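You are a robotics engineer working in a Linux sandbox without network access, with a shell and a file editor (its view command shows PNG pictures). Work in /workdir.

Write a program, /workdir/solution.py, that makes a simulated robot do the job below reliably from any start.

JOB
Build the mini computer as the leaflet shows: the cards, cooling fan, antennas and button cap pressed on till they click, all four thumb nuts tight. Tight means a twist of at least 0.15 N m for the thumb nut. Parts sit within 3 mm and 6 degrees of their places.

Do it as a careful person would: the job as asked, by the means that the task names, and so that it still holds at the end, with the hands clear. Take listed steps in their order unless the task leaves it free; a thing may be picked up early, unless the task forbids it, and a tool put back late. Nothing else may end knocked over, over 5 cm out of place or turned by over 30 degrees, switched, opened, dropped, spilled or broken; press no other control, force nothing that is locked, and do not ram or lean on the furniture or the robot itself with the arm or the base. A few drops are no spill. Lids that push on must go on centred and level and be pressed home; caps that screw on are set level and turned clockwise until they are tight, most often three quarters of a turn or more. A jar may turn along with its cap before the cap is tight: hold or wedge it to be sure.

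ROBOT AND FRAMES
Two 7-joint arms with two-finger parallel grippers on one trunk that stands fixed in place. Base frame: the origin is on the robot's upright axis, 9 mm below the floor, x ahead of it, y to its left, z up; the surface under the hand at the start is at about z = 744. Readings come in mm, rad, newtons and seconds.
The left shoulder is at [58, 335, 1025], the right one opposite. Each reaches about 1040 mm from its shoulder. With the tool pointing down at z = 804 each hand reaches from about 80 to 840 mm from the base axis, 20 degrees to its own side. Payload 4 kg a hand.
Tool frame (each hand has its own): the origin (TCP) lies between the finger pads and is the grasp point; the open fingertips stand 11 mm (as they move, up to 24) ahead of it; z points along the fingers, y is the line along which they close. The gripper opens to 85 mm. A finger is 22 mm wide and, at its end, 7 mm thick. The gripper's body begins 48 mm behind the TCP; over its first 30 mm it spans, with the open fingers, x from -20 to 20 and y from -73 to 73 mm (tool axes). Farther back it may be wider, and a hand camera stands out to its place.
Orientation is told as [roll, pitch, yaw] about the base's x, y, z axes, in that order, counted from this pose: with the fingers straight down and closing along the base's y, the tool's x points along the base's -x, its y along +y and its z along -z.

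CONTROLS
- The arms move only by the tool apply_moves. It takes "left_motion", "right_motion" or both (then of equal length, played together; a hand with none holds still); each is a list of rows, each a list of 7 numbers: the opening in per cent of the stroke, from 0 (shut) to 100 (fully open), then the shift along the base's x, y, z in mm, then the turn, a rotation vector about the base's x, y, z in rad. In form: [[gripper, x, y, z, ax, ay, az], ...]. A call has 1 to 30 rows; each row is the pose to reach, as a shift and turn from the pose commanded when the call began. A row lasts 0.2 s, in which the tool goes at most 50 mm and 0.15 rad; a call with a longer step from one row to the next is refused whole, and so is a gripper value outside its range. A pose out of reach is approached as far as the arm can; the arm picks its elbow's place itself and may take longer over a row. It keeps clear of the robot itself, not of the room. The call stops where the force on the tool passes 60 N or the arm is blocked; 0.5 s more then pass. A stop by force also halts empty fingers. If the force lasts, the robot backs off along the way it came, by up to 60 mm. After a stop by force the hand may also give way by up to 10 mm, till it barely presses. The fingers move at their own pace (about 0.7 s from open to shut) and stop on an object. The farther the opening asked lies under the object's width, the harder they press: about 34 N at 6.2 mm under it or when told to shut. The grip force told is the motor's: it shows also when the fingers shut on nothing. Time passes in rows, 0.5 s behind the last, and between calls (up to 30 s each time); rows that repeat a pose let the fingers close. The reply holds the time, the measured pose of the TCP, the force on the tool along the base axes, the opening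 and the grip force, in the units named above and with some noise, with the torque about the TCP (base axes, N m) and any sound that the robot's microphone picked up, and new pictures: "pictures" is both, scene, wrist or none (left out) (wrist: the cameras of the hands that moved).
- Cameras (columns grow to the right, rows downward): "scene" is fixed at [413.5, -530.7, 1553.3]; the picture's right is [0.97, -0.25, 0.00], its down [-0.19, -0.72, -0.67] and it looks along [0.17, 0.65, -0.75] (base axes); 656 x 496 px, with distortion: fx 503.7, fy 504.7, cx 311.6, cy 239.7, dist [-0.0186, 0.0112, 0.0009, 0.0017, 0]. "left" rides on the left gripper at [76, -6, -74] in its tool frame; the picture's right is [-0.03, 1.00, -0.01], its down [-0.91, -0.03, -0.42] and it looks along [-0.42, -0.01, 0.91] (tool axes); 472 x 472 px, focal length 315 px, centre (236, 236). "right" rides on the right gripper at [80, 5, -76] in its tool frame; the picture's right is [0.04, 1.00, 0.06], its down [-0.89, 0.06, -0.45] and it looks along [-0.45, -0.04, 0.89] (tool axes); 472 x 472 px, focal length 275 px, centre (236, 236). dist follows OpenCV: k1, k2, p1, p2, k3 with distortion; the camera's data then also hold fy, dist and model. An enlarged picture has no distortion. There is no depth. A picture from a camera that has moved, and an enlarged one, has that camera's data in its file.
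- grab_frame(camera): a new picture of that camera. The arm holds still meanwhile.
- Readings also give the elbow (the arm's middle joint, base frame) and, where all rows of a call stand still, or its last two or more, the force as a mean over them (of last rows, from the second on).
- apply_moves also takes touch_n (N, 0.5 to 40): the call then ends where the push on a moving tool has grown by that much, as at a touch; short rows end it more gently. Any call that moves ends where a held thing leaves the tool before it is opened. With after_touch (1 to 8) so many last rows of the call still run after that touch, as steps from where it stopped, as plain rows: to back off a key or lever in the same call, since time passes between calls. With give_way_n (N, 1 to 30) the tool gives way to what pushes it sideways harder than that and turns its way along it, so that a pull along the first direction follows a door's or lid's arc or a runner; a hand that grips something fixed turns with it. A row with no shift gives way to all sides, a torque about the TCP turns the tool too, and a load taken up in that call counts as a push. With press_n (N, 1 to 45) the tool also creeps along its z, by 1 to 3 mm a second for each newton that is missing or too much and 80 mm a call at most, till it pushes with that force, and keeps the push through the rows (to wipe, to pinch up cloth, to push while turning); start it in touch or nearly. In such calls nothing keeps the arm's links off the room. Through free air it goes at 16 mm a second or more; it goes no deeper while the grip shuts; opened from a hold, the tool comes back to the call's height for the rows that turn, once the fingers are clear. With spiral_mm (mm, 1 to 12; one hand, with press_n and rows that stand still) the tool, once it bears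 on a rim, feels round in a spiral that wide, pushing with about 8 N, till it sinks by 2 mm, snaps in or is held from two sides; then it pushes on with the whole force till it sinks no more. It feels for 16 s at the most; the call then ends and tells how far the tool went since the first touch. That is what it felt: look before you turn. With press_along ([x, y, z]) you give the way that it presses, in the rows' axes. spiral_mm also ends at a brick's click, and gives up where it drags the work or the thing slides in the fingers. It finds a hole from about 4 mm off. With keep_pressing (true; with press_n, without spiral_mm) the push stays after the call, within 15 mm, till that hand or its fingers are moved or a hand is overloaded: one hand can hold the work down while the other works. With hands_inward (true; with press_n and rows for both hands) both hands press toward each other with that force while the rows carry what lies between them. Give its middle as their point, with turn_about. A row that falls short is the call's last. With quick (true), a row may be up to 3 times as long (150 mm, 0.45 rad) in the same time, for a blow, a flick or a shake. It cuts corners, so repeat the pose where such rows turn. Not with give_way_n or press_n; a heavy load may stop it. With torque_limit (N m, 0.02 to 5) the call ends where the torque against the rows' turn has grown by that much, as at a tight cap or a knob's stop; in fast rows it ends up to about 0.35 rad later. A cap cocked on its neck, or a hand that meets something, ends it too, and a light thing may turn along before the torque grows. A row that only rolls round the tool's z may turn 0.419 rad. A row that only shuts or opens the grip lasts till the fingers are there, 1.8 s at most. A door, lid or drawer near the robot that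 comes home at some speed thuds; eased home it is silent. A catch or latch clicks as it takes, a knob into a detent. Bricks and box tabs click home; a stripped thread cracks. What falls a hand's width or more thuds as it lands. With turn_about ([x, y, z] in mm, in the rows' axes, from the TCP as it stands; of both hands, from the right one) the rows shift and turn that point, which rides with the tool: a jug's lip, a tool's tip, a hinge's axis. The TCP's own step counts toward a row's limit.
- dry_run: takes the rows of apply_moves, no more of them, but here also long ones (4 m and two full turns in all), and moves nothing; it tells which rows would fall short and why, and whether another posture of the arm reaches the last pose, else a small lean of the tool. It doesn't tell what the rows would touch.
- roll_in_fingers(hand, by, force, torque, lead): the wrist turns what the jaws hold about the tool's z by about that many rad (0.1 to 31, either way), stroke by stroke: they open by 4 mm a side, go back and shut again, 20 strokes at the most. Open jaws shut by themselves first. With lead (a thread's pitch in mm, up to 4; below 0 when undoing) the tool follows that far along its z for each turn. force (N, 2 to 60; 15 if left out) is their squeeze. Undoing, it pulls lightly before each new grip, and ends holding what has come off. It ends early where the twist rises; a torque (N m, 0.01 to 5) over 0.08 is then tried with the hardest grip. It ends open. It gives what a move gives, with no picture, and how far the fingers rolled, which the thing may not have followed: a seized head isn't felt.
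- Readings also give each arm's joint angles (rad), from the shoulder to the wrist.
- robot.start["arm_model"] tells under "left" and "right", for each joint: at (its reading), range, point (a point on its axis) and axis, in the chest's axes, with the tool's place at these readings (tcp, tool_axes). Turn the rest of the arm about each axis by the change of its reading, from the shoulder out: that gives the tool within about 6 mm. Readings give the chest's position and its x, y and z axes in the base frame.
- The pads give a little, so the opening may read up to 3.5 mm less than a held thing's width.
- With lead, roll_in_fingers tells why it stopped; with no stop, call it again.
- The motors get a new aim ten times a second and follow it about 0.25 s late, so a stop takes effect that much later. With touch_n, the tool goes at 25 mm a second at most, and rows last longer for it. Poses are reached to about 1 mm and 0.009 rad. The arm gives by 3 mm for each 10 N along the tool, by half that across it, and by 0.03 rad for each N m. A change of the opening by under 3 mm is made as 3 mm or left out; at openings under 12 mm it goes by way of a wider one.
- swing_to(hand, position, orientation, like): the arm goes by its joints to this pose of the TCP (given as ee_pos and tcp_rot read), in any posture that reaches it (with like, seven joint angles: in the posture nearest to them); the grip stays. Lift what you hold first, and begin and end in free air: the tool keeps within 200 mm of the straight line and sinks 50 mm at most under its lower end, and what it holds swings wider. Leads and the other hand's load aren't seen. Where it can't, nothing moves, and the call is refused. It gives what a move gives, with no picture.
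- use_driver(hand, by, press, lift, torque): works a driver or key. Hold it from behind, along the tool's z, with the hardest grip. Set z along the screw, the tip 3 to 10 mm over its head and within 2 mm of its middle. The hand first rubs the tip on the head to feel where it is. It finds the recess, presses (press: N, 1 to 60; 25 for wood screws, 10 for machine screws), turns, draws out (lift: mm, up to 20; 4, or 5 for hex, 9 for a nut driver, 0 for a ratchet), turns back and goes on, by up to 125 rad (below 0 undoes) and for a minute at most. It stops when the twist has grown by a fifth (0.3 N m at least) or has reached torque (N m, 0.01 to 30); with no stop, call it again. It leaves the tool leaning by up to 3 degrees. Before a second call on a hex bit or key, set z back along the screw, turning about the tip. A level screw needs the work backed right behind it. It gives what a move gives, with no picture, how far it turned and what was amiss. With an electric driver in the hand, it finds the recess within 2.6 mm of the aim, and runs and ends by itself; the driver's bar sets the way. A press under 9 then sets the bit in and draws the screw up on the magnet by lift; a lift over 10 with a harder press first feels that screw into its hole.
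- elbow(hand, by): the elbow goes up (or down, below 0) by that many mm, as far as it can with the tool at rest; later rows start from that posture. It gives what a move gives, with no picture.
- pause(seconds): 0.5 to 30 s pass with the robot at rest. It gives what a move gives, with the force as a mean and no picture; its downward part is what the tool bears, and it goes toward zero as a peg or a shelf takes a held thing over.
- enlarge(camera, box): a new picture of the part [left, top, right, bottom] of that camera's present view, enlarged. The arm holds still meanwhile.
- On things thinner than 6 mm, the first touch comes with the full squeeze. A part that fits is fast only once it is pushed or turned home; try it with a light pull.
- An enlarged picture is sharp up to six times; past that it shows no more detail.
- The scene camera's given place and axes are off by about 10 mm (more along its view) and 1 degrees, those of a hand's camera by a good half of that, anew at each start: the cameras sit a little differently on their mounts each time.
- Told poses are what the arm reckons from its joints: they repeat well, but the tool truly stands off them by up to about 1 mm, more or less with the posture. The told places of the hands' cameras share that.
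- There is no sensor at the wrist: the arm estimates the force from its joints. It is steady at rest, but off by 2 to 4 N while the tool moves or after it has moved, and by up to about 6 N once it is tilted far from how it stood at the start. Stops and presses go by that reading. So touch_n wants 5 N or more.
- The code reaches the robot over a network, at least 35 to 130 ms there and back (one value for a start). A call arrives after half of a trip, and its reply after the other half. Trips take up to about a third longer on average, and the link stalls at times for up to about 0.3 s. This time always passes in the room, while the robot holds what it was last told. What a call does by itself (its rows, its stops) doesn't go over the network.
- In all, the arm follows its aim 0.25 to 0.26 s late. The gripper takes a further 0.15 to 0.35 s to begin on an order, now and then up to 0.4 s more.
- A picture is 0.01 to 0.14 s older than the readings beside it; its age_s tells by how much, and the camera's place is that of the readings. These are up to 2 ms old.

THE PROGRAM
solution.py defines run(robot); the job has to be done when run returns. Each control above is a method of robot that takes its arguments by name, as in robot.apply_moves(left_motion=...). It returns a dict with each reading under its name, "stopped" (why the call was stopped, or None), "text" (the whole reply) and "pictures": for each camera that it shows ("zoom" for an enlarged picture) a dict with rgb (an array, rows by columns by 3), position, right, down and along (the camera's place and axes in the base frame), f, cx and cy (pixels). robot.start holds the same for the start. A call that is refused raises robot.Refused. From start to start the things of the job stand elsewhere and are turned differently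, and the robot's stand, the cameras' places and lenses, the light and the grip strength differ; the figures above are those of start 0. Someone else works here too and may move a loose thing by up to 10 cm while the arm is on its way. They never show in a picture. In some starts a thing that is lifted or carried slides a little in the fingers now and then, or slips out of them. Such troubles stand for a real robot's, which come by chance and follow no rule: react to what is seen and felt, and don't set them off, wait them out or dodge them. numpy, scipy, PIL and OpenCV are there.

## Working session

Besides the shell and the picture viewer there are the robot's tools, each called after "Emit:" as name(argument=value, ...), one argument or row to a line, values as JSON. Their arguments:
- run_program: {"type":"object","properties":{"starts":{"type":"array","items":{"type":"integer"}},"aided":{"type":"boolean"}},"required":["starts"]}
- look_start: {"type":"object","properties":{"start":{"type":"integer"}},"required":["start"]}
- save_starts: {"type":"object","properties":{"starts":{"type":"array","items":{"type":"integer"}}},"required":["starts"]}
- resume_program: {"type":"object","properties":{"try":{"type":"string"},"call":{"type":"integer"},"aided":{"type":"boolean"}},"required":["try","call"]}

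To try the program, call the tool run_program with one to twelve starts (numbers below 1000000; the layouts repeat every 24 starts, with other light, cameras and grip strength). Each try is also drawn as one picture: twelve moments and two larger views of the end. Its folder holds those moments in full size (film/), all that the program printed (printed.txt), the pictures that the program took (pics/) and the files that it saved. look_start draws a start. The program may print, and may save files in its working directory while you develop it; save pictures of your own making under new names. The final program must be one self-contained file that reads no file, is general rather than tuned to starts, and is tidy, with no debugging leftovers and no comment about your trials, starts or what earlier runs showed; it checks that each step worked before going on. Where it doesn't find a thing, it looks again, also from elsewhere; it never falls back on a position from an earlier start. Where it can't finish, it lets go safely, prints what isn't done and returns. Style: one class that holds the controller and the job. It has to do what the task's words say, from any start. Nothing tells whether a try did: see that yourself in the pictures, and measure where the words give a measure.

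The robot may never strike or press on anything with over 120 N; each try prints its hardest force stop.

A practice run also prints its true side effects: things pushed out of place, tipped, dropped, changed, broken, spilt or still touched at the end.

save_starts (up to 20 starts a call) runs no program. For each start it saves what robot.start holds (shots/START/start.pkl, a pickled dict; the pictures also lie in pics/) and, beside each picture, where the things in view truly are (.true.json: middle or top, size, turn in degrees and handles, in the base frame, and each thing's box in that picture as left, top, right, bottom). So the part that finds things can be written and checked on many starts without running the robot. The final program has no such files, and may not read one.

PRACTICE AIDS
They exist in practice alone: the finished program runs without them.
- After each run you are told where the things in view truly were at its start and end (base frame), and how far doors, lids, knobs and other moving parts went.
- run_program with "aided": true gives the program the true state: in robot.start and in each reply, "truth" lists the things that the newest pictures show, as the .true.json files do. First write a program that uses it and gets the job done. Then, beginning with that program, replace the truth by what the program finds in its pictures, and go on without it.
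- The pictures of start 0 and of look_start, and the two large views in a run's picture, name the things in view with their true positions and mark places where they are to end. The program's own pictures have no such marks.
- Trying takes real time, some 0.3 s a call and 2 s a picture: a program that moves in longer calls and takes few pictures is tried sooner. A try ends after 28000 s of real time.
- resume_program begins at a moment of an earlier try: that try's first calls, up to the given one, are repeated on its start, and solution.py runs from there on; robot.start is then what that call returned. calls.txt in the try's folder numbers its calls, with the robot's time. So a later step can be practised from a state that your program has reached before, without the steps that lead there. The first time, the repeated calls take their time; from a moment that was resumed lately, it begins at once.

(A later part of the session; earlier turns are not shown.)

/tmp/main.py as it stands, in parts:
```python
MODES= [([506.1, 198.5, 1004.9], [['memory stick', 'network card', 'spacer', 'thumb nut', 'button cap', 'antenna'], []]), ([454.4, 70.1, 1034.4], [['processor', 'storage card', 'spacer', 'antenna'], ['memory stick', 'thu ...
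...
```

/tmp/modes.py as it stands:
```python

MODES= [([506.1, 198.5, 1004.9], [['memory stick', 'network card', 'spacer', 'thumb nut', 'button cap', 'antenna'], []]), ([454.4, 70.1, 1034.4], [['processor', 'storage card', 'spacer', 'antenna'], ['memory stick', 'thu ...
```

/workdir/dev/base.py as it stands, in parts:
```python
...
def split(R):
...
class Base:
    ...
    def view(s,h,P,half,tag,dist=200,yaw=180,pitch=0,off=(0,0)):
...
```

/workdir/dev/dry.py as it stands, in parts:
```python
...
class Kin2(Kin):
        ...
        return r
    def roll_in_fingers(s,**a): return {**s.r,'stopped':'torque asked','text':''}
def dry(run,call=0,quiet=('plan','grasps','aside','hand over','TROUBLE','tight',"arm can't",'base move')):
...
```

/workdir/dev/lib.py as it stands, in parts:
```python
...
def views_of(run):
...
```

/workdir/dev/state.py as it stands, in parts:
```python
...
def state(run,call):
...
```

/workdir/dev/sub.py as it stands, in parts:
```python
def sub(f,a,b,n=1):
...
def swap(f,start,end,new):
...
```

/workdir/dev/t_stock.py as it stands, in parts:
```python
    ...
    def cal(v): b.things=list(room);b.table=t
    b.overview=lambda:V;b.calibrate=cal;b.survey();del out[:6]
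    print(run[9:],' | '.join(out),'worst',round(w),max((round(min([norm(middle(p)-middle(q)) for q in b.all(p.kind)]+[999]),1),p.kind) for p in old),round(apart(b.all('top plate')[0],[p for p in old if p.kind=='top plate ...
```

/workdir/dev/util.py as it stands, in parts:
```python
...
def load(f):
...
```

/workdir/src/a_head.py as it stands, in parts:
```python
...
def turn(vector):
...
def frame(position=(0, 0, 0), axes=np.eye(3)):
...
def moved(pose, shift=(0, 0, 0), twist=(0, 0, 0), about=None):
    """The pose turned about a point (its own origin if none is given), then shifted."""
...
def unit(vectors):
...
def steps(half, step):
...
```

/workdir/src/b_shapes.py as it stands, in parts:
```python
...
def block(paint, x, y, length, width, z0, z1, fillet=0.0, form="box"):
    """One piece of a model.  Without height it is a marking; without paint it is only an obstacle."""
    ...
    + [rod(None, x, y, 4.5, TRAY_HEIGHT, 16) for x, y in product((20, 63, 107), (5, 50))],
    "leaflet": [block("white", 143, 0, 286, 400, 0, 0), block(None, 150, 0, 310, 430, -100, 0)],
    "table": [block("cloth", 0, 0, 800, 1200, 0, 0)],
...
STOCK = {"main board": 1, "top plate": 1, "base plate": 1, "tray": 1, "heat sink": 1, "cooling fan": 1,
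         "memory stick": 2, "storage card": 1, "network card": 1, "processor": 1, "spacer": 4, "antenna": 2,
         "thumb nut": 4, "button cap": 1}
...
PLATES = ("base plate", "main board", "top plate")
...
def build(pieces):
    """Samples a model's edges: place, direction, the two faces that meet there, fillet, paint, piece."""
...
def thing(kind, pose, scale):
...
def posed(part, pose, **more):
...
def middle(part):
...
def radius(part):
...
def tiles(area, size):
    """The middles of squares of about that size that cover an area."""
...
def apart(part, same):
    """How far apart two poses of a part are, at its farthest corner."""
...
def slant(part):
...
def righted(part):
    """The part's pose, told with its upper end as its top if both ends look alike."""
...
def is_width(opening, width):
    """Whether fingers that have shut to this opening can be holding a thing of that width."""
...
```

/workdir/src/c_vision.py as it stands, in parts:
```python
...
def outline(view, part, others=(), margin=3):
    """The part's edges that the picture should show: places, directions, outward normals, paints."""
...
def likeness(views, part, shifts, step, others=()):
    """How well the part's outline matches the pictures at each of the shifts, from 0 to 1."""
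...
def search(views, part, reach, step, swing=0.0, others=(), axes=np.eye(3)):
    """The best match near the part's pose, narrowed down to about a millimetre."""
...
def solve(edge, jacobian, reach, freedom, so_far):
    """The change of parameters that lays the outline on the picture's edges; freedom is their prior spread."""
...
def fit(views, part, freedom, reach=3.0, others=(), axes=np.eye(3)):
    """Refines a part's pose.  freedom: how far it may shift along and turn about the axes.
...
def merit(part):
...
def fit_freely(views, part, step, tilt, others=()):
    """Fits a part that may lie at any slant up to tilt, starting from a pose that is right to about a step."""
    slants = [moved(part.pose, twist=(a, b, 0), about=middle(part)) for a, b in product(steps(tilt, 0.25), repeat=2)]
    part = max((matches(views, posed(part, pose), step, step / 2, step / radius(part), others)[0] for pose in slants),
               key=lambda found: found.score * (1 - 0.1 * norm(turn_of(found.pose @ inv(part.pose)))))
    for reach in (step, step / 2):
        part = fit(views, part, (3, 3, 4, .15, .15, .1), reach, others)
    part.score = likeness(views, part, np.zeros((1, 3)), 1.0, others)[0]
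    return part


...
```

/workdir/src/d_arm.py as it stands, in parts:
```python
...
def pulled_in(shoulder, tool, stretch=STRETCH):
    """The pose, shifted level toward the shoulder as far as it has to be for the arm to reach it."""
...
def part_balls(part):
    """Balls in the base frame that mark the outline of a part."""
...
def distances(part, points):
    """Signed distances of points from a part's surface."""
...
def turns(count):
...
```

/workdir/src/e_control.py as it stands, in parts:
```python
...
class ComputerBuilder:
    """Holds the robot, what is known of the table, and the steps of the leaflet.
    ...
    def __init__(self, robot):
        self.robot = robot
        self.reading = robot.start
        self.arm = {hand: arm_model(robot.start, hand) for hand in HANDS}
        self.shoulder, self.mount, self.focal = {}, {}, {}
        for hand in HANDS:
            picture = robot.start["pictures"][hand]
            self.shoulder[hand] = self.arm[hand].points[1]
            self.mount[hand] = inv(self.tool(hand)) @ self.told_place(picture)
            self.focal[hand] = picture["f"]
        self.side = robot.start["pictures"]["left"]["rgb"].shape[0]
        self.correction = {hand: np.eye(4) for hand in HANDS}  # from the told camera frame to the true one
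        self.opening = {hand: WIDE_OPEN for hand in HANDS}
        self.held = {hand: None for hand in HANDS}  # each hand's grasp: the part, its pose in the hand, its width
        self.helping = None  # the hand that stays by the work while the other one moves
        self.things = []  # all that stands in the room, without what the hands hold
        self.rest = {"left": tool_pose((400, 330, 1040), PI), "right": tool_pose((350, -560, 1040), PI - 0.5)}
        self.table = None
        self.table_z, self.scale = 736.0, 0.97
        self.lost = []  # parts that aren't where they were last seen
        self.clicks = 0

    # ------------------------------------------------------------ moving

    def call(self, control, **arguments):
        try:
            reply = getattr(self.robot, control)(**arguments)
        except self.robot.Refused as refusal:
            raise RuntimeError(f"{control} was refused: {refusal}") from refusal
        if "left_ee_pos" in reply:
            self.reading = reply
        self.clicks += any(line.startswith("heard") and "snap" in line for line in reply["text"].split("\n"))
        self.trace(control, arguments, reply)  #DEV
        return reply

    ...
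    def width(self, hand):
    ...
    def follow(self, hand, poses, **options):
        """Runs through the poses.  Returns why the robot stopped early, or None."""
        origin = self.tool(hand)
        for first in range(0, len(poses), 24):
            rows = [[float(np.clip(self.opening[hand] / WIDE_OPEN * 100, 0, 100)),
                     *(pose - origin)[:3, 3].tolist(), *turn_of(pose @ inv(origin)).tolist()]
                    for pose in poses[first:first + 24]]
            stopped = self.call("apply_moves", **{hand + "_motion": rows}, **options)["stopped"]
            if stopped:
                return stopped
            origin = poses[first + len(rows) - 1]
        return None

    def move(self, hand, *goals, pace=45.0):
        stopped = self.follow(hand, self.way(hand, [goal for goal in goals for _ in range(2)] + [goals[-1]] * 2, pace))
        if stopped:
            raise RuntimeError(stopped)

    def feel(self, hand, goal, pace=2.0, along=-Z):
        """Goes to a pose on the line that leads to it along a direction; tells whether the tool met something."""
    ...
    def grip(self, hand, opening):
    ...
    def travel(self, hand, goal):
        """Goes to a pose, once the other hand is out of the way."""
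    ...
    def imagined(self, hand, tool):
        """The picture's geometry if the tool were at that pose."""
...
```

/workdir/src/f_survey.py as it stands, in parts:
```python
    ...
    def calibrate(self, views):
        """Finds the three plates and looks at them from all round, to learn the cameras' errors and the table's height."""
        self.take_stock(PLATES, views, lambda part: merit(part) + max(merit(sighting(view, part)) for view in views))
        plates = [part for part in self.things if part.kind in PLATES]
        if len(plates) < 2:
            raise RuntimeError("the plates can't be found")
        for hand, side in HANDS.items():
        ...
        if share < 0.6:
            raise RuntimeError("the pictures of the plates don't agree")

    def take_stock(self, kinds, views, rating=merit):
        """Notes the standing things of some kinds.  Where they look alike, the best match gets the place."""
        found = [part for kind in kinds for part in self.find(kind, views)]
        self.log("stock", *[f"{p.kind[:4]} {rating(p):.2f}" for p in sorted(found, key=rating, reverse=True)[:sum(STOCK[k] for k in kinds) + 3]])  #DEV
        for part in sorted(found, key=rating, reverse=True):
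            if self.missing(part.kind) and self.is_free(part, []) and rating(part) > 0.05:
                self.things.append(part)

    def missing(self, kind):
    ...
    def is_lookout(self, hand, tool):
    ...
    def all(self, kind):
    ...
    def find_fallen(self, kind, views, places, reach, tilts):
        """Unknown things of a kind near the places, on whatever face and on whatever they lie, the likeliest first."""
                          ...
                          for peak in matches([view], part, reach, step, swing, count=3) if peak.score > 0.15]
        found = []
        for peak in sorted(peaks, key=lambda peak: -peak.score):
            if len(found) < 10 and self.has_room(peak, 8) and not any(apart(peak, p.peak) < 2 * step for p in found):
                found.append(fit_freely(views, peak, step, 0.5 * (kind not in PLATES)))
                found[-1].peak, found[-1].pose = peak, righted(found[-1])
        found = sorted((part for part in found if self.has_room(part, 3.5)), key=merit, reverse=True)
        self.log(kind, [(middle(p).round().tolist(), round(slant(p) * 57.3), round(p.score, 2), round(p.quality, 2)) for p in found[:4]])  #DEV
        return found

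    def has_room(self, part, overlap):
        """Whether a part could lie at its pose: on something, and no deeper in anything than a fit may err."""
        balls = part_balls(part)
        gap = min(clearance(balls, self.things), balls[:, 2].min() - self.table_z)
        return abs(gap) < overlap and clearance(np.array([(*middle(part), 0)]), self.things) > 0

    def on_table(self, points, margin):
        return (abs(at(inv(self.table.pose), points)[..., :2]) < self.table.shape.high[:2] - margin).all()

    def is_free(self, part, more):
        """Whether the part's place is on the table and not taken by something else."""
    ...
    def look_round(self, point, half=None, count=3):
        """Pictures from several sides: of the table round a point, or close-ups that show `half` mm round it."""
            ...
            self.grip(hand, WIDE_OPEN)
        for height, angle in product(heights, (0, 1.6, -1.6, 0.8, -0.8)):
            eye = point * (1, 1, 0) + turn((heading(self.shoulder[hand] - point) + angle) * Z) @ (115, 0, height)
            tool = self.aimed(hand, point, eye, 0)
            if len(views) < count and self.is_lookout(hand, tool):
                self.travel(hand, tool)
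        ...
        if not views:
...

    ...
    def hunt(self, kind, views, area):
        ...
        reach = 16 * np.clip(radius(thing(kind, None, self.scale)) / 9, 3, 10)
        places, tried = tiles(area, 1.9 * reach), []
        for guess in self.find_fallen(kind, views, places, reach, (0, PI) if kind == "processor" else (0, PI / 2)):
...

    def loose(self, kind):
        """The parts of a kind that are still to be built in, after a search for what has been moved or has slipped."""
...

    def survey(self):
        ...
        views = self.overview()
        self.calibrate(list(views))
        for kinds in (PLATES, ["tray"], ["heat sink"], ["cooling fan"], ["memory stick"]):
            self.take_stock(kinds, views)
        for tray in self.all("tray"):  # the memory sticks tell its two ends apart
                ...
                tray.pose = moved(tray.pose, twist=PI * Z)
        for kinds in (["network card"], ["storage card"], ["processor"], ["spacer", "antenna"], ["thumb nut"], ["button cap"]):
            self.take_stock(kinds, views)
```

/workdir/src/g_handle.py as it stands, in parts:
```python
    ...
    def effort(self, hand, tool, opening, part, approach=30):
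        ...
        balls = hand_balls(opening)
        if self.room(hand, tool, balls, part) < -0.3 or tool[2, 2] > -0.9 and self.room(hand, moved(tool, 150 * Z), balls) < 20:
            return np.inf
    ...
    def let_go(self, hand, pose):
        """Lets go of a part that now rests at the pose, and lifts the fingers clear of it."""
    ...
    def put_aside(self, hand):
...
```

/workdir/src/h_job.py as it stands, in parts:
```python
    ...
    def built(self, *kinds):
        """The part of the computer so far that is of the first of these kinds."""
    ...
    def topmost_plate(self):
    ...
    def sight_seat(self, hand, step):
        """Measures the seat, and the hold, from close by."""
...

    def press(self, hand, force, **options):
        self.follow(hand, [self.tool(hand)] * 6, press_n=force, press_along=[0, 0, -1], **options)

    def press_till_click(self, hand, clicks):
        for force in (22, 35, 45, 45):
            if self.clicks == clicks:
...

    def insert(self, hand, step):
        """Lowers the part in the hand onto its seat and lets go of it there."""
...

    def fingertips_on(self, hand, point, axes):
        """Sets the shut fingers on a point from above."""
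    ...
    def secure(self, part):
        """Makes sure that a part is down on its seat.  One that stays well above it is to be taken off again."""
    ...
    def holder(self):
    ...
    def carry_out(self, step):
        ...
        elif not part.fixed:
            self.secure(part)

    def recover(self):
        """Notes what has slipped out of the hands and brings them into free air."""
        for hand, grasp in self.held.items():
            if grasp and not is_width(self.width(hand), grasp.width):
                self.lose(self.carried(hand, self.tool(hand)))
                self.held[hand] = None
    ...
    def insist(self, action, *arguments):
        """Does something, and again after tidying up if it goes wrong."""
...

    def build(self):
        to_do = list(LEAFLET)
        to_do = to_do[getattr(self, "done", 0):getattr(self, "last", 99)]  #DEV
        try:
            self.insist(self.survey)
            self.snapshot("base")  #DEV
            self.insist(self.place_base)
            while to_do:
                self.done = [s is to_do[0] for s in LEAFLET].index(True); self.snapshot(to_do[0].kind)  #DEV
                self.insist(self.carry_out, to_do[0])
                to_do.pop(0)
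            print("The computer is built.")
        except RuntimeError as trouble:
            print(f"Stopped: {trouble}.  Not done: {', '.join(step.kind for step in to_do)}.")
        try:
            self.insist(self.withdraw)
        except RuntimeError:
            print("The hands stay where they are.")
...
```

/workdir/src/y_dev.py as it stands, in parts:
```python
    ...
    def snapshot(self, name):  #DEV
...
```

```bash
cd /workdir/dev && cat > e.py <<'E'
from sub import *
sub('b_shapes.py','block(None, 150, 0, 310, 430, -100, 0)','block(None, 146, 0, 300, 414, -100, 0)')
# easing, pops
sub('e_control.py','''        self.clicks = 0
''','''        self.clicks = 0
        self.pushing = {hand: False for hand in HANDS}
''')
sub('e_control.py','''        self.clicks += any(line.startswith("heard") and "snap" in line for line in reply["text"].split("\\n"))
''','''        sounds = " ".join(line for line in reply["text"].split("\\n") if line.startswith("heard"))
        self.clicks += "snap" in sounds
        if "pop" in sounds:  # a push fit has come apart: those within the hands' reach have to be checked again
            for part in self.things:
                if part.fixed and part.seat.fixing == "click" and middle(part)[2] > self.topmost_plate().pose[2, 3]:
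                    part.fixed = False
''')
sub('e_control.py','''        origin = self.tool(hand)
        for first''','''        if self.pushing[hand] and "press_n" not in options:  # the arm still aims far under the surface
            self.press(hand, 3, give_way_n=1.5)
        origin = self.tool(hand)
        for first''')
sub('e_control.py','''    def move(self''','''    def press(self, hand, force, **options):
        self.follow(hand, [self.tool(hand)] * 7, press_n=force, press_along=[0, 0, -1], **options)
        self.pushing[hand] = min(force, norm(self.reading[hand + "_force"])) > 4

    def move(self''')
swap('h_job.py','    def press(self','    def press_till_click','')
swap('h_job.py','    def insert(self','    def fingertips_on','''    def feel_home(self, hand, tool, step):
        """Lowers the tool to the pose that seats the part, feeling round where it catches; tells whether it got there."""
        clicks, entry, last = self.clicks, step.entry * self.scale, not self.held[hand].tries
        if not self.feel(hand, moved(tool, (entry + 4) * Z), 3):
            self.feel(hand, moved(tool, -3 * Z), 2 + entry / 50)
        self.log("touch", (self.tool(hand) - tool)[:3, 3], self.reading[hand + "_force"])  #DEV
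        for again in (False, True):
            if self.clicks == clicks and (again or (self.tool(hand) - tool)[2, 3] > np.clip(entry - 3, 2, 3)):
                self.press(hand, 10, spiral_mm=4.5 if last else 2.5)
                self.log("spiral", (self.tool(hand) - tool)[:3, 3], self.reading[hand + "_force"])  #DEV
            is_in = (self.tool(hand) - tool)[2, 3] < max(entry - 10, np.clip(entry - 3, 2, 3.5)) or self.clicks > clicks
            if step.fixing != "click" or not (is_in or last):
                return is_in
            if self.press_till_click(hand, clicks):
                return True
        return False

    def insert(self, hand, step):
        """Puts the part in the hand on its seat and lets go of it there."""
        grasp, seat = self.held[hand], self.sight_seat(hand, step)
        part, tool = grasp.part, seat @ inv(grasp.in_hand)
        self.travel(hand, moved(tool, (step.entry * self.scale + 12) * Z))
        grasp.tries -= 1
        if not self.feel_home(hand, tool, step) or not is_width(self.width(hand), grasp.width):
            raise RuntimeError(f"the {part.kind} doesn't go into its seat")
        if step is LEAFLET[0]:  # the board settles which end of the base plate is which
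            self.built(step.on).pose = seat @ frame(-step.place * self.scale)
        part.seat, part.grasp, part.fixed = step, grasp, step.fixing == "click"
        self.let_go(hand, moved(seat, -step.short * self.scale * (step.fixing != "thread") * Z))

''')
sub('h_job.py','''            self.secure(part)

''','''            self.secure(part)
        part.fixed = True

    def to_do(self):
        return [step for step in LEAFLET if not any(part.seat is step and part.fixed for part in self.things)]

''')
swap('h_job.py','    def build(self','        try:\n            self.insist(self.withdraw)','''    def build(self):
        try:
            self.insist(self.survey)
            self.snapshot("base")  #DEV
            self.insist(self.place_base)
            for _ in range(2 * len(LEAFLET)):
                for step in self.to_do()[:1]:
                    self.done = [s is step for s in LEAFLET].index(True); self.snapshot(step.kind)  #DEV
                    self.insist(self.carry_out, step)
        except RuntimeError as trouble:
            print(f"Stopped: {trouble}.")
        undone = ", ".join(step.kind for step in self.to_do())
        print(f"Not done: {undone}." if undone else "The computer is built.")
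''')
sub('g_handle.py','moved(tool, 150 * Z), balls) < 20','moved(tool, 150 * Z), balls) < 5')
# survey
sub('f_survey.py','''            raise RuntimeError("the pictures of the plates don't agree")
''','''            raise RuntimeError("the pictures of the plates don't agree")

    def size_up_leaflet(self, views):
        views, leaflet = [posed(view, view.pose, blockers=view.blockers[:1], cache={}) for view in views], self.all("leaflet")[0]
        pose = moved(leaflet.pose, (self.table_z + 4 - leaflet.pose[2, 3]) * Z)
        seen = max((fit(views, search(views, posed(leaflet, pose, scale=1 + more), 30, 5, 0.05), (5, 5, 1, 0, 0, .02), 4)
                    for more in steps(0.05, 0.01)), key=merit)
        self.log("leaflet", (seen.pose - leaflet.pose)[:3, 3], seen.scale, seen.score, seen.quality)  #DEV
        leaflet.pose, leaflet.scale = seen.pose, seen.scale
''')
sub('f_survey.py','''        self.calibrate(list(views))
''','''        self.calibrate(list(views))
        self.size_up_leaflet(views)
''')
swap('f_survey.py','''        found = []
        for peak in sorted(peaks, key=lambda peak: -peak.score):''','    def on_table','''        found = []
        for peak in sorted(peaks, key=lambda peak: -peak.score):
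            if len(found) < 12 and not any(apart(peak, p.peak) < 2 * step for p in found) and self.support(peak, 8):
                part = fit_freely(views, peak, step, 0.5 * (kind not in PLATES), self.things)
                found.append(posed(part, righted(part), peak=peak, score=part.score * self.support(part, 3.5)))
        found = sorted((part for part in found if part.score), key=merit, reverse=True)
        self.log(kind, [(middle(p).round().tolist(), round(slant(p) * 57.3), round(p.score, 2), round(p.quality, 2)) for p in found[:4]])  #DEV
        return found

    def support(self, part, error):
        """How well a part could lie at its pose: 0 if it floats or sticks in something, 1 if it can't even topple."""
        points = np.r_[[middle(part)], part_balls(part)[:, :3]]
        gaps = np.min([points[:, 2] - self.table_z, *(distances(other, points) for other in self.things)], 0)
        if abs(gaps.min()) > error or gaps[0] < 0:
            return 0.0
        feet = (points - points[0])[gaps < max(gaps.min(), 0) + error]
        return 1.0 if (feet @ (turn(np.outer(turns(12), Z)) @ X).T).max(0).min() > -error else 0.6

''')
sub('f_survey.py','(0, 1.6, -1.6, 0.8, -0.8)):','(1.6, -1.6, 0, PI, 0.8, -0.8, 2.4, -2.4)):')
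sub('f_survey.py','''            if len(views) < count and self.is_lookout(hand, tool):''','''            is_new = all(norm((self.imagined(hand, tool).pose - view.pose)[:2, 3]) > 60 for view in views)
            if len(views) < count and is_new and self.is_lookout(hand, tool):''')
swap('f_survey.py','''        places, tried = tiles''','    def loose','''        places, tried, found = tiles(area, 1.9 * reach), [], []
        for guess in self.find_fallen(kind, views, places, reach, (0, PI) if kind == "processor" else (0, PI / 2)):
            if len(tried) < 3 and all(norm(middle(guess) - place) > 20 for place in tried) \\
                    and not any(merit(part) > 0.35 for part in found):
                tried.append(middle(guess))
                close = self.look_round(middle(guess), radius(guess) + 30)
                found += self.find_fallen(kind, close, tried[-1:], 25, PI * np.arange(9) / 8)
        self.things += sorted((part for part in found if merit(part) > 0.2), key=merit)[-1:]

''')
sub('c_vision.py','''    part.score = likeness(views, part, np.zeros((1, 3)), 1.0, others)[0]
''','''    shown, whole = (sum(len(outline(view, part, hiding).points) for view in views) for hiding in (others, ()))
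    part.score = likeness(views, part, np.zeros((1, 3)), 1.0, others)[0] * min(1, 2 * shown / (whole + 1))
''')
E
python3 e.py; cat > t_hunt.py <<'E'
# replays the find_fallen calls of runs
from state import *
from multiprocessing import Pool
def jobs(run):
    V=views_of(run);last=-1
    for l in open(f'/workdir/runs/{run}/log.txt'):
        m=re.match(r'\[(\d+) v(\d+)\] (.*)',l);n=int(m[2]);k=[k for k in STOCK if m[3].startswith(k+' [')]
        if k and re.search(sys.argv[1],f'{k[0]} {n}'): yield run,int(m[1]),k[0],V[last+1:n+1] if n>last else V[n-2:n+1],n
        if 'gone' not in l and 'tight' not in l and 'apply' not in l and 'short' not in l: last=n
def work(j):
    run,call,kind,vs,n=j;b=state(run,call);b.log=lambda *a:0;b.things=[thing(*t) for t in vs[-1].things];t0=time.time()
    close=abs(vs[0].f-b.focal[vs[0].hand])>1
    A=0;B=0
    for v in vs:
        d=unit(v.pose[:3,:3]@np.r_[(np.array([236,236 if close else 236-.15*v.f])-v.centre)/v.f,1]);P=np.eye(3)-np.outer(d,d);A=A+P;B=B+P@v.pose[:3,3]
    pt=np.linalg.solve(A+1e-4*np.outer(Z,Z),B+1e-4*Z*b.table_z)
    if close: F=b.find_fallen(kind,vs,[pt],25,PI*np.arange(9)/8)
    else:
        reach=16*np.clip(radius(thing(kind,None,b.scale))/9,3,10);F=b.find_fallen(kind,vs,tiles(b.table if len(vs)>4 else thing('surroundings',frame(pt),1.),1.9*reach),reach,(0,PI) if kind=='processor' else (0,PI/2))
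    T=[t for v in vs for t in v.truth or [] if t['name']==kind]
    s=f"{run[9:]} v{n} {kind[:6]} {'C' if close else 'W'}{len(vs)} {time.time()-t0:.0f}s "
    G=[]
    for p in F:
        if all(apart(p,q)>6 and (norm(middle(p)-middle(q))>3 or abs(slant(p)-slant(q))>.2) for q in G): G.append(p)
    for p in G[:3]:
        t=min(T,key=lambda t:norm(middle(p)-t['centre'])) if T else None
        s+=f"| {merit(p):.2f} t{slant(p)*57.3:.0f}"+(f"/{t['tilt']:.0f} e{norm(middle(p)-t['centre']):.0f} " if t else ' ')
    return s
J=[j for r in sys.argv[2:] for j in jobs(r)]
for s in Pool(2).imap(work,J): print(s)
E
timeout 550 python3 t_hunt.py 'memory|processor ([4-7].|81)$' 023_start9 023_start10
```

```text
9 v46 memory W3 11s | 0.17 t97/69 e9 | 0.12 t63/1 e16 | 0.05 t116/1 e103 
9 v49 memory C3 9s | 0.60 t69/69 e2 | 0.25 t103/69 e9 | 0.18 t141/69 e10 
9 v59 memory W3 11s | 0.36 t65/69 e2 | 0.17 t99/69 e9 | 0.10 t20/69 e44 
9 v62 memory C3 9s | 0.54 t68/69 e1 | 0.25 t102/69 e9 | 0.21 t147/69 e11 
9 v67 memory W3 11s | 0.18 t89/69 e9 | 0.10 t117/0 e115 | 0.09 t17/69 e162 
9 v70 memory C3 10s | 0.06 t34/0 e81 | 0.01 t45/0 e109 | 0.00 t90/0 e115 
9 v73 memory C3 9s | 0.60 t69/69 e2 | 0.30 t52/69 e6 | 0.19 t169/69 e8 
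9 v78 memory W3 11s | 0.12 t9/69 e46 | 0.12 t8/69 e44 | 0.10 t96/69 e10 
9 v81 memory C3 9s | 0.60 t69/69 e2 | 0.27 t102/69 e9 | 0.22 t147/69 e11 
9 v86 memory W3 11s | 0.18 t95/69 e9 | 0.11 t20/69 e43 | 0.07 t116/0 e117 
9 v89 memory C3 9s | 0.60 t69/69 e2 | 0.25 t103/69 e9 | 0.22 t61/69 e10 
9 v94 memory W3 11s | 0.19 t93/69 e9 | 0.09 t114/0 e115 | 0.07 t17/69 e147 
9 v97 memory C3 9s | 0.57 t69/69 e1 | 0.25 t102/69 e9 | 0.20 t147/69 e11 
9 v102 memory W3 11s | 0.18 t97/69 e8 | 0.12 t120/0 e115 | 0.11 t8/69 e43 
9 v105 memory C3 9s | 0.55 t69/69 e1 | 0.27 t145/69 e11 | 0.13 t167/69 e5 
9 v120 memory W3 11s | 0.22 t77/90 e8 | 0.13 t11/0 e103 | 0.11 t62/0 e24 
9 v123 memory C3 11s | 0.41 t90/90 e1 | 0.21 t45/90 e11 | 0.16 t137/90 e24 
10 v46 proces W3 7s | 0.27 t3/0 e1 | 0.10 t3/0 e142 | 0.09 t4/0 e130 
10 v49 proces C3 7s | 0.52 t0/0 e0 | 0.17 t47/0 e8 | 0.06 t21/0 e15 
10 v55 proces W3 8s | 0.33 t174/13 e131 | 0.31 t13/13 e1 | 0.18 t14/13 e106 
10 v58 proces C3 7s | 0.16 t18/13 e94 | 0.13 t15/13 e112 | 0.11 t21/13 e104 
10 v61 proces C3 7s | 0.45 t12/13 e1 | 0.15 t9/13 e5 | 0.09 t80/13 e41 
10 v64 proces C3 7s | 0.15 t95/13 e151 | 0.11 t102/13 e156 | 0.10 t12/13 e131 
10 v72 proces W8 25s | 0.29 t10/13 e1 | 0.15 t18/13 e131 | 0.12 t7/13 e96 
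10 v75 proces C3 7s | 0.14 t14/13 e105 | 0.12 t16/13 e111 | 0.08 t66/13 e131 
10 v78 proces C3 7s | 0.12 t85/13 e129 | 0.11 t11/13 e129 | 0.08 t35/13 e132 
10 v81 proces C3 7s | 0.44 t12/13 e1 | 0.19 t58/13 e47 | 0.07 t57/13 e16 
```

```bash
cd /workdir/dev && sed -i 's/if merit(part) > 0.2), key/if merit(part) > 0.23), key/' ../src/f_survey.py && sed -i 's/del out\[:6\]/del out[:1]/' t_stock.py && (python3 t_stock.py 023_start4 023_start10 2>&1 | cut -c1-420 & python3 t_stock.py 023_start5 020_start20 2>&1 | cut -c1-420; wait); cat > t1.py <<'E'
from dry import *
b=dry('023_start4');V=views_of('023_start4')[:8]
L=b.all('leaflet')[0];L.pose=moved(L.pose,(-1.9,4.2,-3));L.scale=.98;b.log=lambda *a:print(*a) if a[0] in('grasps','aside','TROUBLE','tight way') or a[0]=='plan' and a[3]>1 else 0;b.build()
E
python3 t1.py | cut -c1-200 | head -20
cat > m_slips.py <<'E'
def run(robot):
    b=ComputerBuilder(robot);devmode(b,robot.start['left_ee_pos']);b.build()
E
cat > m_dev.py <<'E'

def devmode(b,pos):
    C=ComputerBuilder;mode=[m for p,m in MODES if norm(np.array(pos)-p)<2 or len(MODES)==1]
    if not mode: return
    early,mid,late,flags=mode[0];rng=np.random.default_rng(int(pos[0]*10)+SEED);count={};skip=[]
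    ch,mv,ca,ti,ls,ins,td=C.check_hold,C.move,C.call,C.tighten,C.look_at_seat,C.insist,C.to_do
    def drop(hand,todo):
        g=b.held[hand];todo.remove(g.part.kind);count['last']=b.done;b.log('DROP',g.part.kind,b.tool(hand)[:3,3])
        b.opening[hand]=g.width+14;t=b.tool(hand);d=rng.normal(0,1,3)*(1,1,0)
        b.follow(hand,[pulled_in(b.shoulder[hand],moved(t,i*(3*unit(d)+2*Z))) for i in range(1,9)]);b.grip(hand,0)
    def due(hand,todo):
        g=b.held[hand];return g and g.tries and g.part.kind in todo and count.get('last')!=getattr(b,'done',None)
    def check(self,hand):
        g=b.held[hand];g.checks=getattr(g,'checks',0)+1;todo=early if g.checks==1 else late
        if due(hand,todo): drop(hand,todo)
        ch(b,hand)
    def move(self,hand,*goals,pace=45.):
        if due(hand,mid) and getattr(b.held[hand],'checks',0)==1:
            w=b.way(hand,goals,pace);b.follow(hand,w[:int(len(w)*rng.uniform(.2,.7))+1]);drop(hand,mid);raise RuntimeError('dropped')
        mv(b,hand,*goals,pace=pace)
    def call(self,control,**a):
        if control=='roll_in_fingers': return {**ca(b,control,**{**a,'by':1.0}),'stopped':'torque asked'}
        return ca(b,control,**a)
    def look(self,part):
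        if part.kind=='thumb nut': part.pose=moved(part.pose,6.6*Z)
        return ls(b,part)
    def insist(self,action,*a):
        try: return ins(b,action,*a)
        except RuntimeError:
            if not a or a[0].kind in (*PLATES,'heat sink'): raise
            b.log('GIVE UP',a[0].kind);print('GIVE UP',a[0].kind);skip.append(a[0]);b.recover()
            if b.holder(): b.put_aside(b.holder())
    C.check_hold,C.move,C.insist=check,move,insist
    C.to_do=lambda self:[s for s in td(b) if not any(s is k for k in skip)]
    if 'full' not in flags: C.call,C.look_at_seat=call,look
E
cat > slips.sh <<'E'
#!/bin/bash
# slips.sh "{start:'early,mid,late[,full]'}" [seed]
cd /workdir; python3 - "$1" ${2:-0} > /tmp/modes.py <<'P'
import sys,pickle
K=dict(m='memory stick',s='storage card',n='network card',p='processor',h='heat sink',f='cooling fan',r='spacer',u='thumb nut',a='antenna',c='button cap',b='main board',t='top plate')
def mode(v):
    v=(v.split(',')+['']*4)[:4];return [[K[c] for c in w] for w in v[:3]]+[v[3]]
print('\nSEED=',sys.argv[2],'\nMODES=',[(list(map(float,pickle.load(open(f'shots/{s}/start.pkl','rb'))['left_ee_pos'])),mode(v)) for s,v in eval(sys.argv[1]).items()])
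P
cat /tmp/modes.py dev/m_dev.py dev/m_slips.py > /tmp/main.py; dev/build.sh /tmp/main.py
E
python3 -c "
import pickle,numpy as np
P=np.array([pickle.load(open(f'/workdir/shots/{s}/start.pkl','rb'))['left_ee_pos'] for s in range(26)]);D=np.linalg.norm(P[:,None]-P,axis=2)+99*np.eye(26);print(np.argwhere(D<2).tolist())"
```

```text
Traceback (most recent call last):
  File "/workdir/dev/t_stock.py", line 11, in <module>
    b.overview=lambda:V;b.calibrate=cal;b.survey();del out[:1]
                                        ~~~~~~~~^^
  File "/tmp/all_6796.py", line 1260, in survey
    self.size_up_leaflet(views)
    ~~~~~~~~~~~~~~~~~~~~^^^^^^^
  File "/tmp/all_6796.py", line 1104, in size_up_leaflet
    self.log("leaflet", (seen.pose - leaflet.pose)[:3, 3], seen.scale, seen.score, seen.quality)  #DEV
    ~~~~~~~~^^^^^^^^^^^^^^^^^^^^^^^^^^^^^^^^^^^^^^^^^^^^^^^^^^^^^^^^^^^^^^^^^^^^^^^^^^^^^^^^^^^^
  File "/workdir/dev/t_stock.py", line 4, in <lambda>
    out=[];b.log=lambda *a:out.append(' '.join(a[-4:-2] if len(a)>5 else a[1:3]))
                                      ~~~~~~~~^^^^^^^^^^^^^^^^^^^^^^^^^^^^^^^^^^
TypeError: sequence item 0: expected str instance, numpy.ndarray found
Traceback (most recent call last):
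  File "/workdir/dev/t_stock.py", line 11, in <module>
    b.overview=lambda:V;b.calibrate=cal;b.survey();del out[:1]
                                        ~~~~~~~~^^
  File "/tmp/all_6798.py", line 1260, in survey
    self.size_up_leaflet(views)
    ~~~~~~~~~~~~~~~~~~~~^^^^^^^
  File "/tmp/all_6798.py", line 1104, in size_up_leaflet
    self.log("leaflet", (seen.pose - leaflet.pose)[:3, 3], seen.scale, seen.score, seen.quality)  #DEV
    ~~~~~~~~^^^^^^^^^^^^^^^^^^^^^^^^^^^^^^^^^^^^^^^^^^^^^^^^^^^^^^^^^^^^^^^^^^^^^^^^^^^^^^^^^^^^
  File "/workdir/dev/t_stock.py", line 4, in <lambda>
    out=[];b.log=lambda *a:out.append(' '.join(a[-4:-2] if len(a)>5 else a[1:3]))
                                      ~~~~~~~~^^^^^^^^^^^^^^^^^^^^^^^^^^^^^^^^^^
TypeError: sequence item 0: expected str instance, numpy.ndarray found
[[4, 7], [7, 4]]Traceback (most recent call last):
  File "/workdir/dev/t1.py", line 3, in <module>
    L=b.all('leaflet')[0];L.pose=moved(L.pose,(-1.9,4.2,-3));L.scale=.98;b.log=lambda *a:print(*a) if a[0] in('grasps','aside','TROUBLE','tight way') or a[0]=='plan' and a[3]>1 else 0;b.build()
                                                                                                                                                                                        ~~~~~~~^^
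  File "/tmp/all_6804.py", line 1809, in build
    self.insist(self.place_base)
    ~~~~~~~~~~~^^^^^^^^^^^^^^^^^
  File "/tmp/all_6804.py", line 1799, in insist
    return action(*arguments)
  File "/tmp/all_6804.py", line 1724, in place_base
    if not self.locate_work(self.look_round(middle(base), count=2), 130):
                            ~~~~~~~~~~~~~~~^^^^^^^^^^^^^^^^^^^^^^^
  File "/tmp/all_6804.py", line 1209, in look_round
    is_new = all(norm((self.imagined(hand, tool).pose - view.pose)[:2, 3]) > 60 for view in views)
  File "/tmp/all_6804.py", line 1209, in <genexpr>
    is_new = all(norm((self.imagined(hand, tool).pose - view.pose)[:2, 3]) > 60 for view in views)
                                                        ^^^^^^^^^
AttributeError: 'types.SimpleNamespace' object has no attribute 'pose'
```

```bash
cd /workdir; wc -l src/*.py; ls dev; echo ----; cat dev/t_stock.py | head -60; echo ----; cat dev/dry.py | head -120; echo ----; cat dev/t1.py | head -40
```

```text
    75 src/a_head.py
   219 src/b_shapes.py
   287 src/c_vision.py
   227 src/d_arm.py
   236 src/e_control.py
   223 src/f_survey.py
   215 src/g_handle.py
   347 src/h_job.py
    27 src/y_dev.py
     4 src/z_run.py
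  1860 total
ba0.py
base.py
build.sh
dims.py
drops.py
dry.py
e.py
lg.sh
lib.py
m_dev.py
m_drag.py
m_drops.py
m_exp.py
m_resume.py
m_slips.py
m_survey.py
m_torque.py
mont.py
ortho0.py
resume.sh
show.py
sim.py
slips.sh
state.py
sub.py
t.py
t1.py
t_cal.py
t_cpu.py
t_dim.py
t_dry2.py
t_fallen.py
t_find.py
t_hunt.py
t_ik.py
t_ik2.py
t_slide.py
t_stock.py
t_table.py
util.py
----
from state import *
for run in sys.argv[1:]:
    b=state(run,0);V=views_of(run)[:8];old=b.things;room=[t for t in old if t.kind in('walls','leaflet')]
    out=[];b.log=lambda *a:out.append(' '.join(a[-4:-2] if len(a)>5 else a[1:3]))
    for v in V: v.blockers=v.blockers+b.all('leaflet')
    b.things=list(room);b.take_stock(PLATES,V,lambda part: merit(part) + max(merit(sighting(view, part)) for view in V))
    w=max(min([norm(middle(p)-middle(q)) for q in b.all(p.kind)]+[999]) for p in old if p.kind in PLATES)
    for v in V: v.pose=v.told@b.correction[v.hand]
    t=b.table
    def cal(v): b.things=list(room);b.table=t
    b.overview=lambda:V;b.calibrate=cal;b.survey();del out[:1]
    print(run[9:],' | '.join(out),'worst',round(w),max((round(min([norm(middle(p)-middle(q)) for q in b.all(p.kind)]+[999]),1),p.kind) for p in old),round(apart(b.all('top plate')[0],[p for p in old if p.kind=='top plate'][0])))
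----
# whole-job dry run on the kinematic stand-in, vision stubbed
from sim import *
import lib
class Kin2(Kin):
    def apply_moves(s,**a):
        r=super().apply_moves(**a);b=s.b
        for h in HANDS:
            if b.opening[h]==0:
                g=b.held[h] or (b.taking if b.taking and b.taking.hand==h else None)
                if g: s.r[h+'_grip_width']=r[h+'_grip_width']=g.width
        if a.get("touch_n") and any(b.opening[h]==0 and not b.held[h] and h+"_motion" in a for h in HANDS): r["stopped"]="touch"
        if a.get('press_n',0)>20: r['text']='heard: snap'
        return r
    def roll_in_fingers(s,**a): return {**s.r,'stopped':'torque asked','text':''}
def dry(run,call=0,quiet=('plan','grasps','aside','hand over','TROUBLE','tight',"arm can't",'base move')):
    b=state(run,call);b.robot=Kin2(int(run.split('start')[1]));b.robot.b=b;b.reading=b.robot.r;b.taking=None;b.resumed=1
    for t in b.things: t.fixed=False;t.balked=()
    for tray in b.all('tray'):
        if sum(at(inv(tray.pose),middle(p))[0] for p in b.things if p.kind in CARDS and not p.seat)>0: tray.pose=moved(tray.pose,twist=PI*Z)
    b.held={h:None for h in HANDS};b.opening={h:85 for h in HANDS}
    b.log=lambda *a:print('  ',*[np.round(x,2) if isinstance(x,(float,np.ndarray,list)) else x for x in a]) if str(a[0]).startswith(quiet) else 0
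    def m(v,p,o): return posed(p,p.pose,score=1,quality=1)
    m.info=();lib.measure=m
    b.picture=lambda h,*a:Record(tool=b.tool(h));lib.fit=lambda v,p,*a,**k:posed(p,p.pose,quality=0,edge=Record(found=[]))
    b.check_hold=b.check_work=lambda h:0;b.locate_work=lambda *a:True
    take=b.take
    def t(g): b.taking=g;take(g);b.taking=None
    b.take=t
    for h in HANDS: b.move(h,b.rest[h]);b.call('elbow',hand=h,by=150)
    return b
if __name__=='__main__':
    for run in sys.argv[1:]:
        b=dry(run,0,('grasps','aside','hand over','TROUBLE','tight',"arm can't",'base move'));b.done=0;b.last=99;t0=time.time();b.build();print(run,time.time()-t0)
----
from dry import *
b=dry('023_start4');V=views_of('023_start4')[:8]
L=b.all('leaflet')[0];L.pose=moved(L.pose,(-1.9,4.2,-3));L.scale=.98;b.log=lambda *a:print(*a) if a[0] in('grasps','aside','TROUBLE','tight way') or a[0]=='plan' and a[3]>1 else 0;b.build()
```

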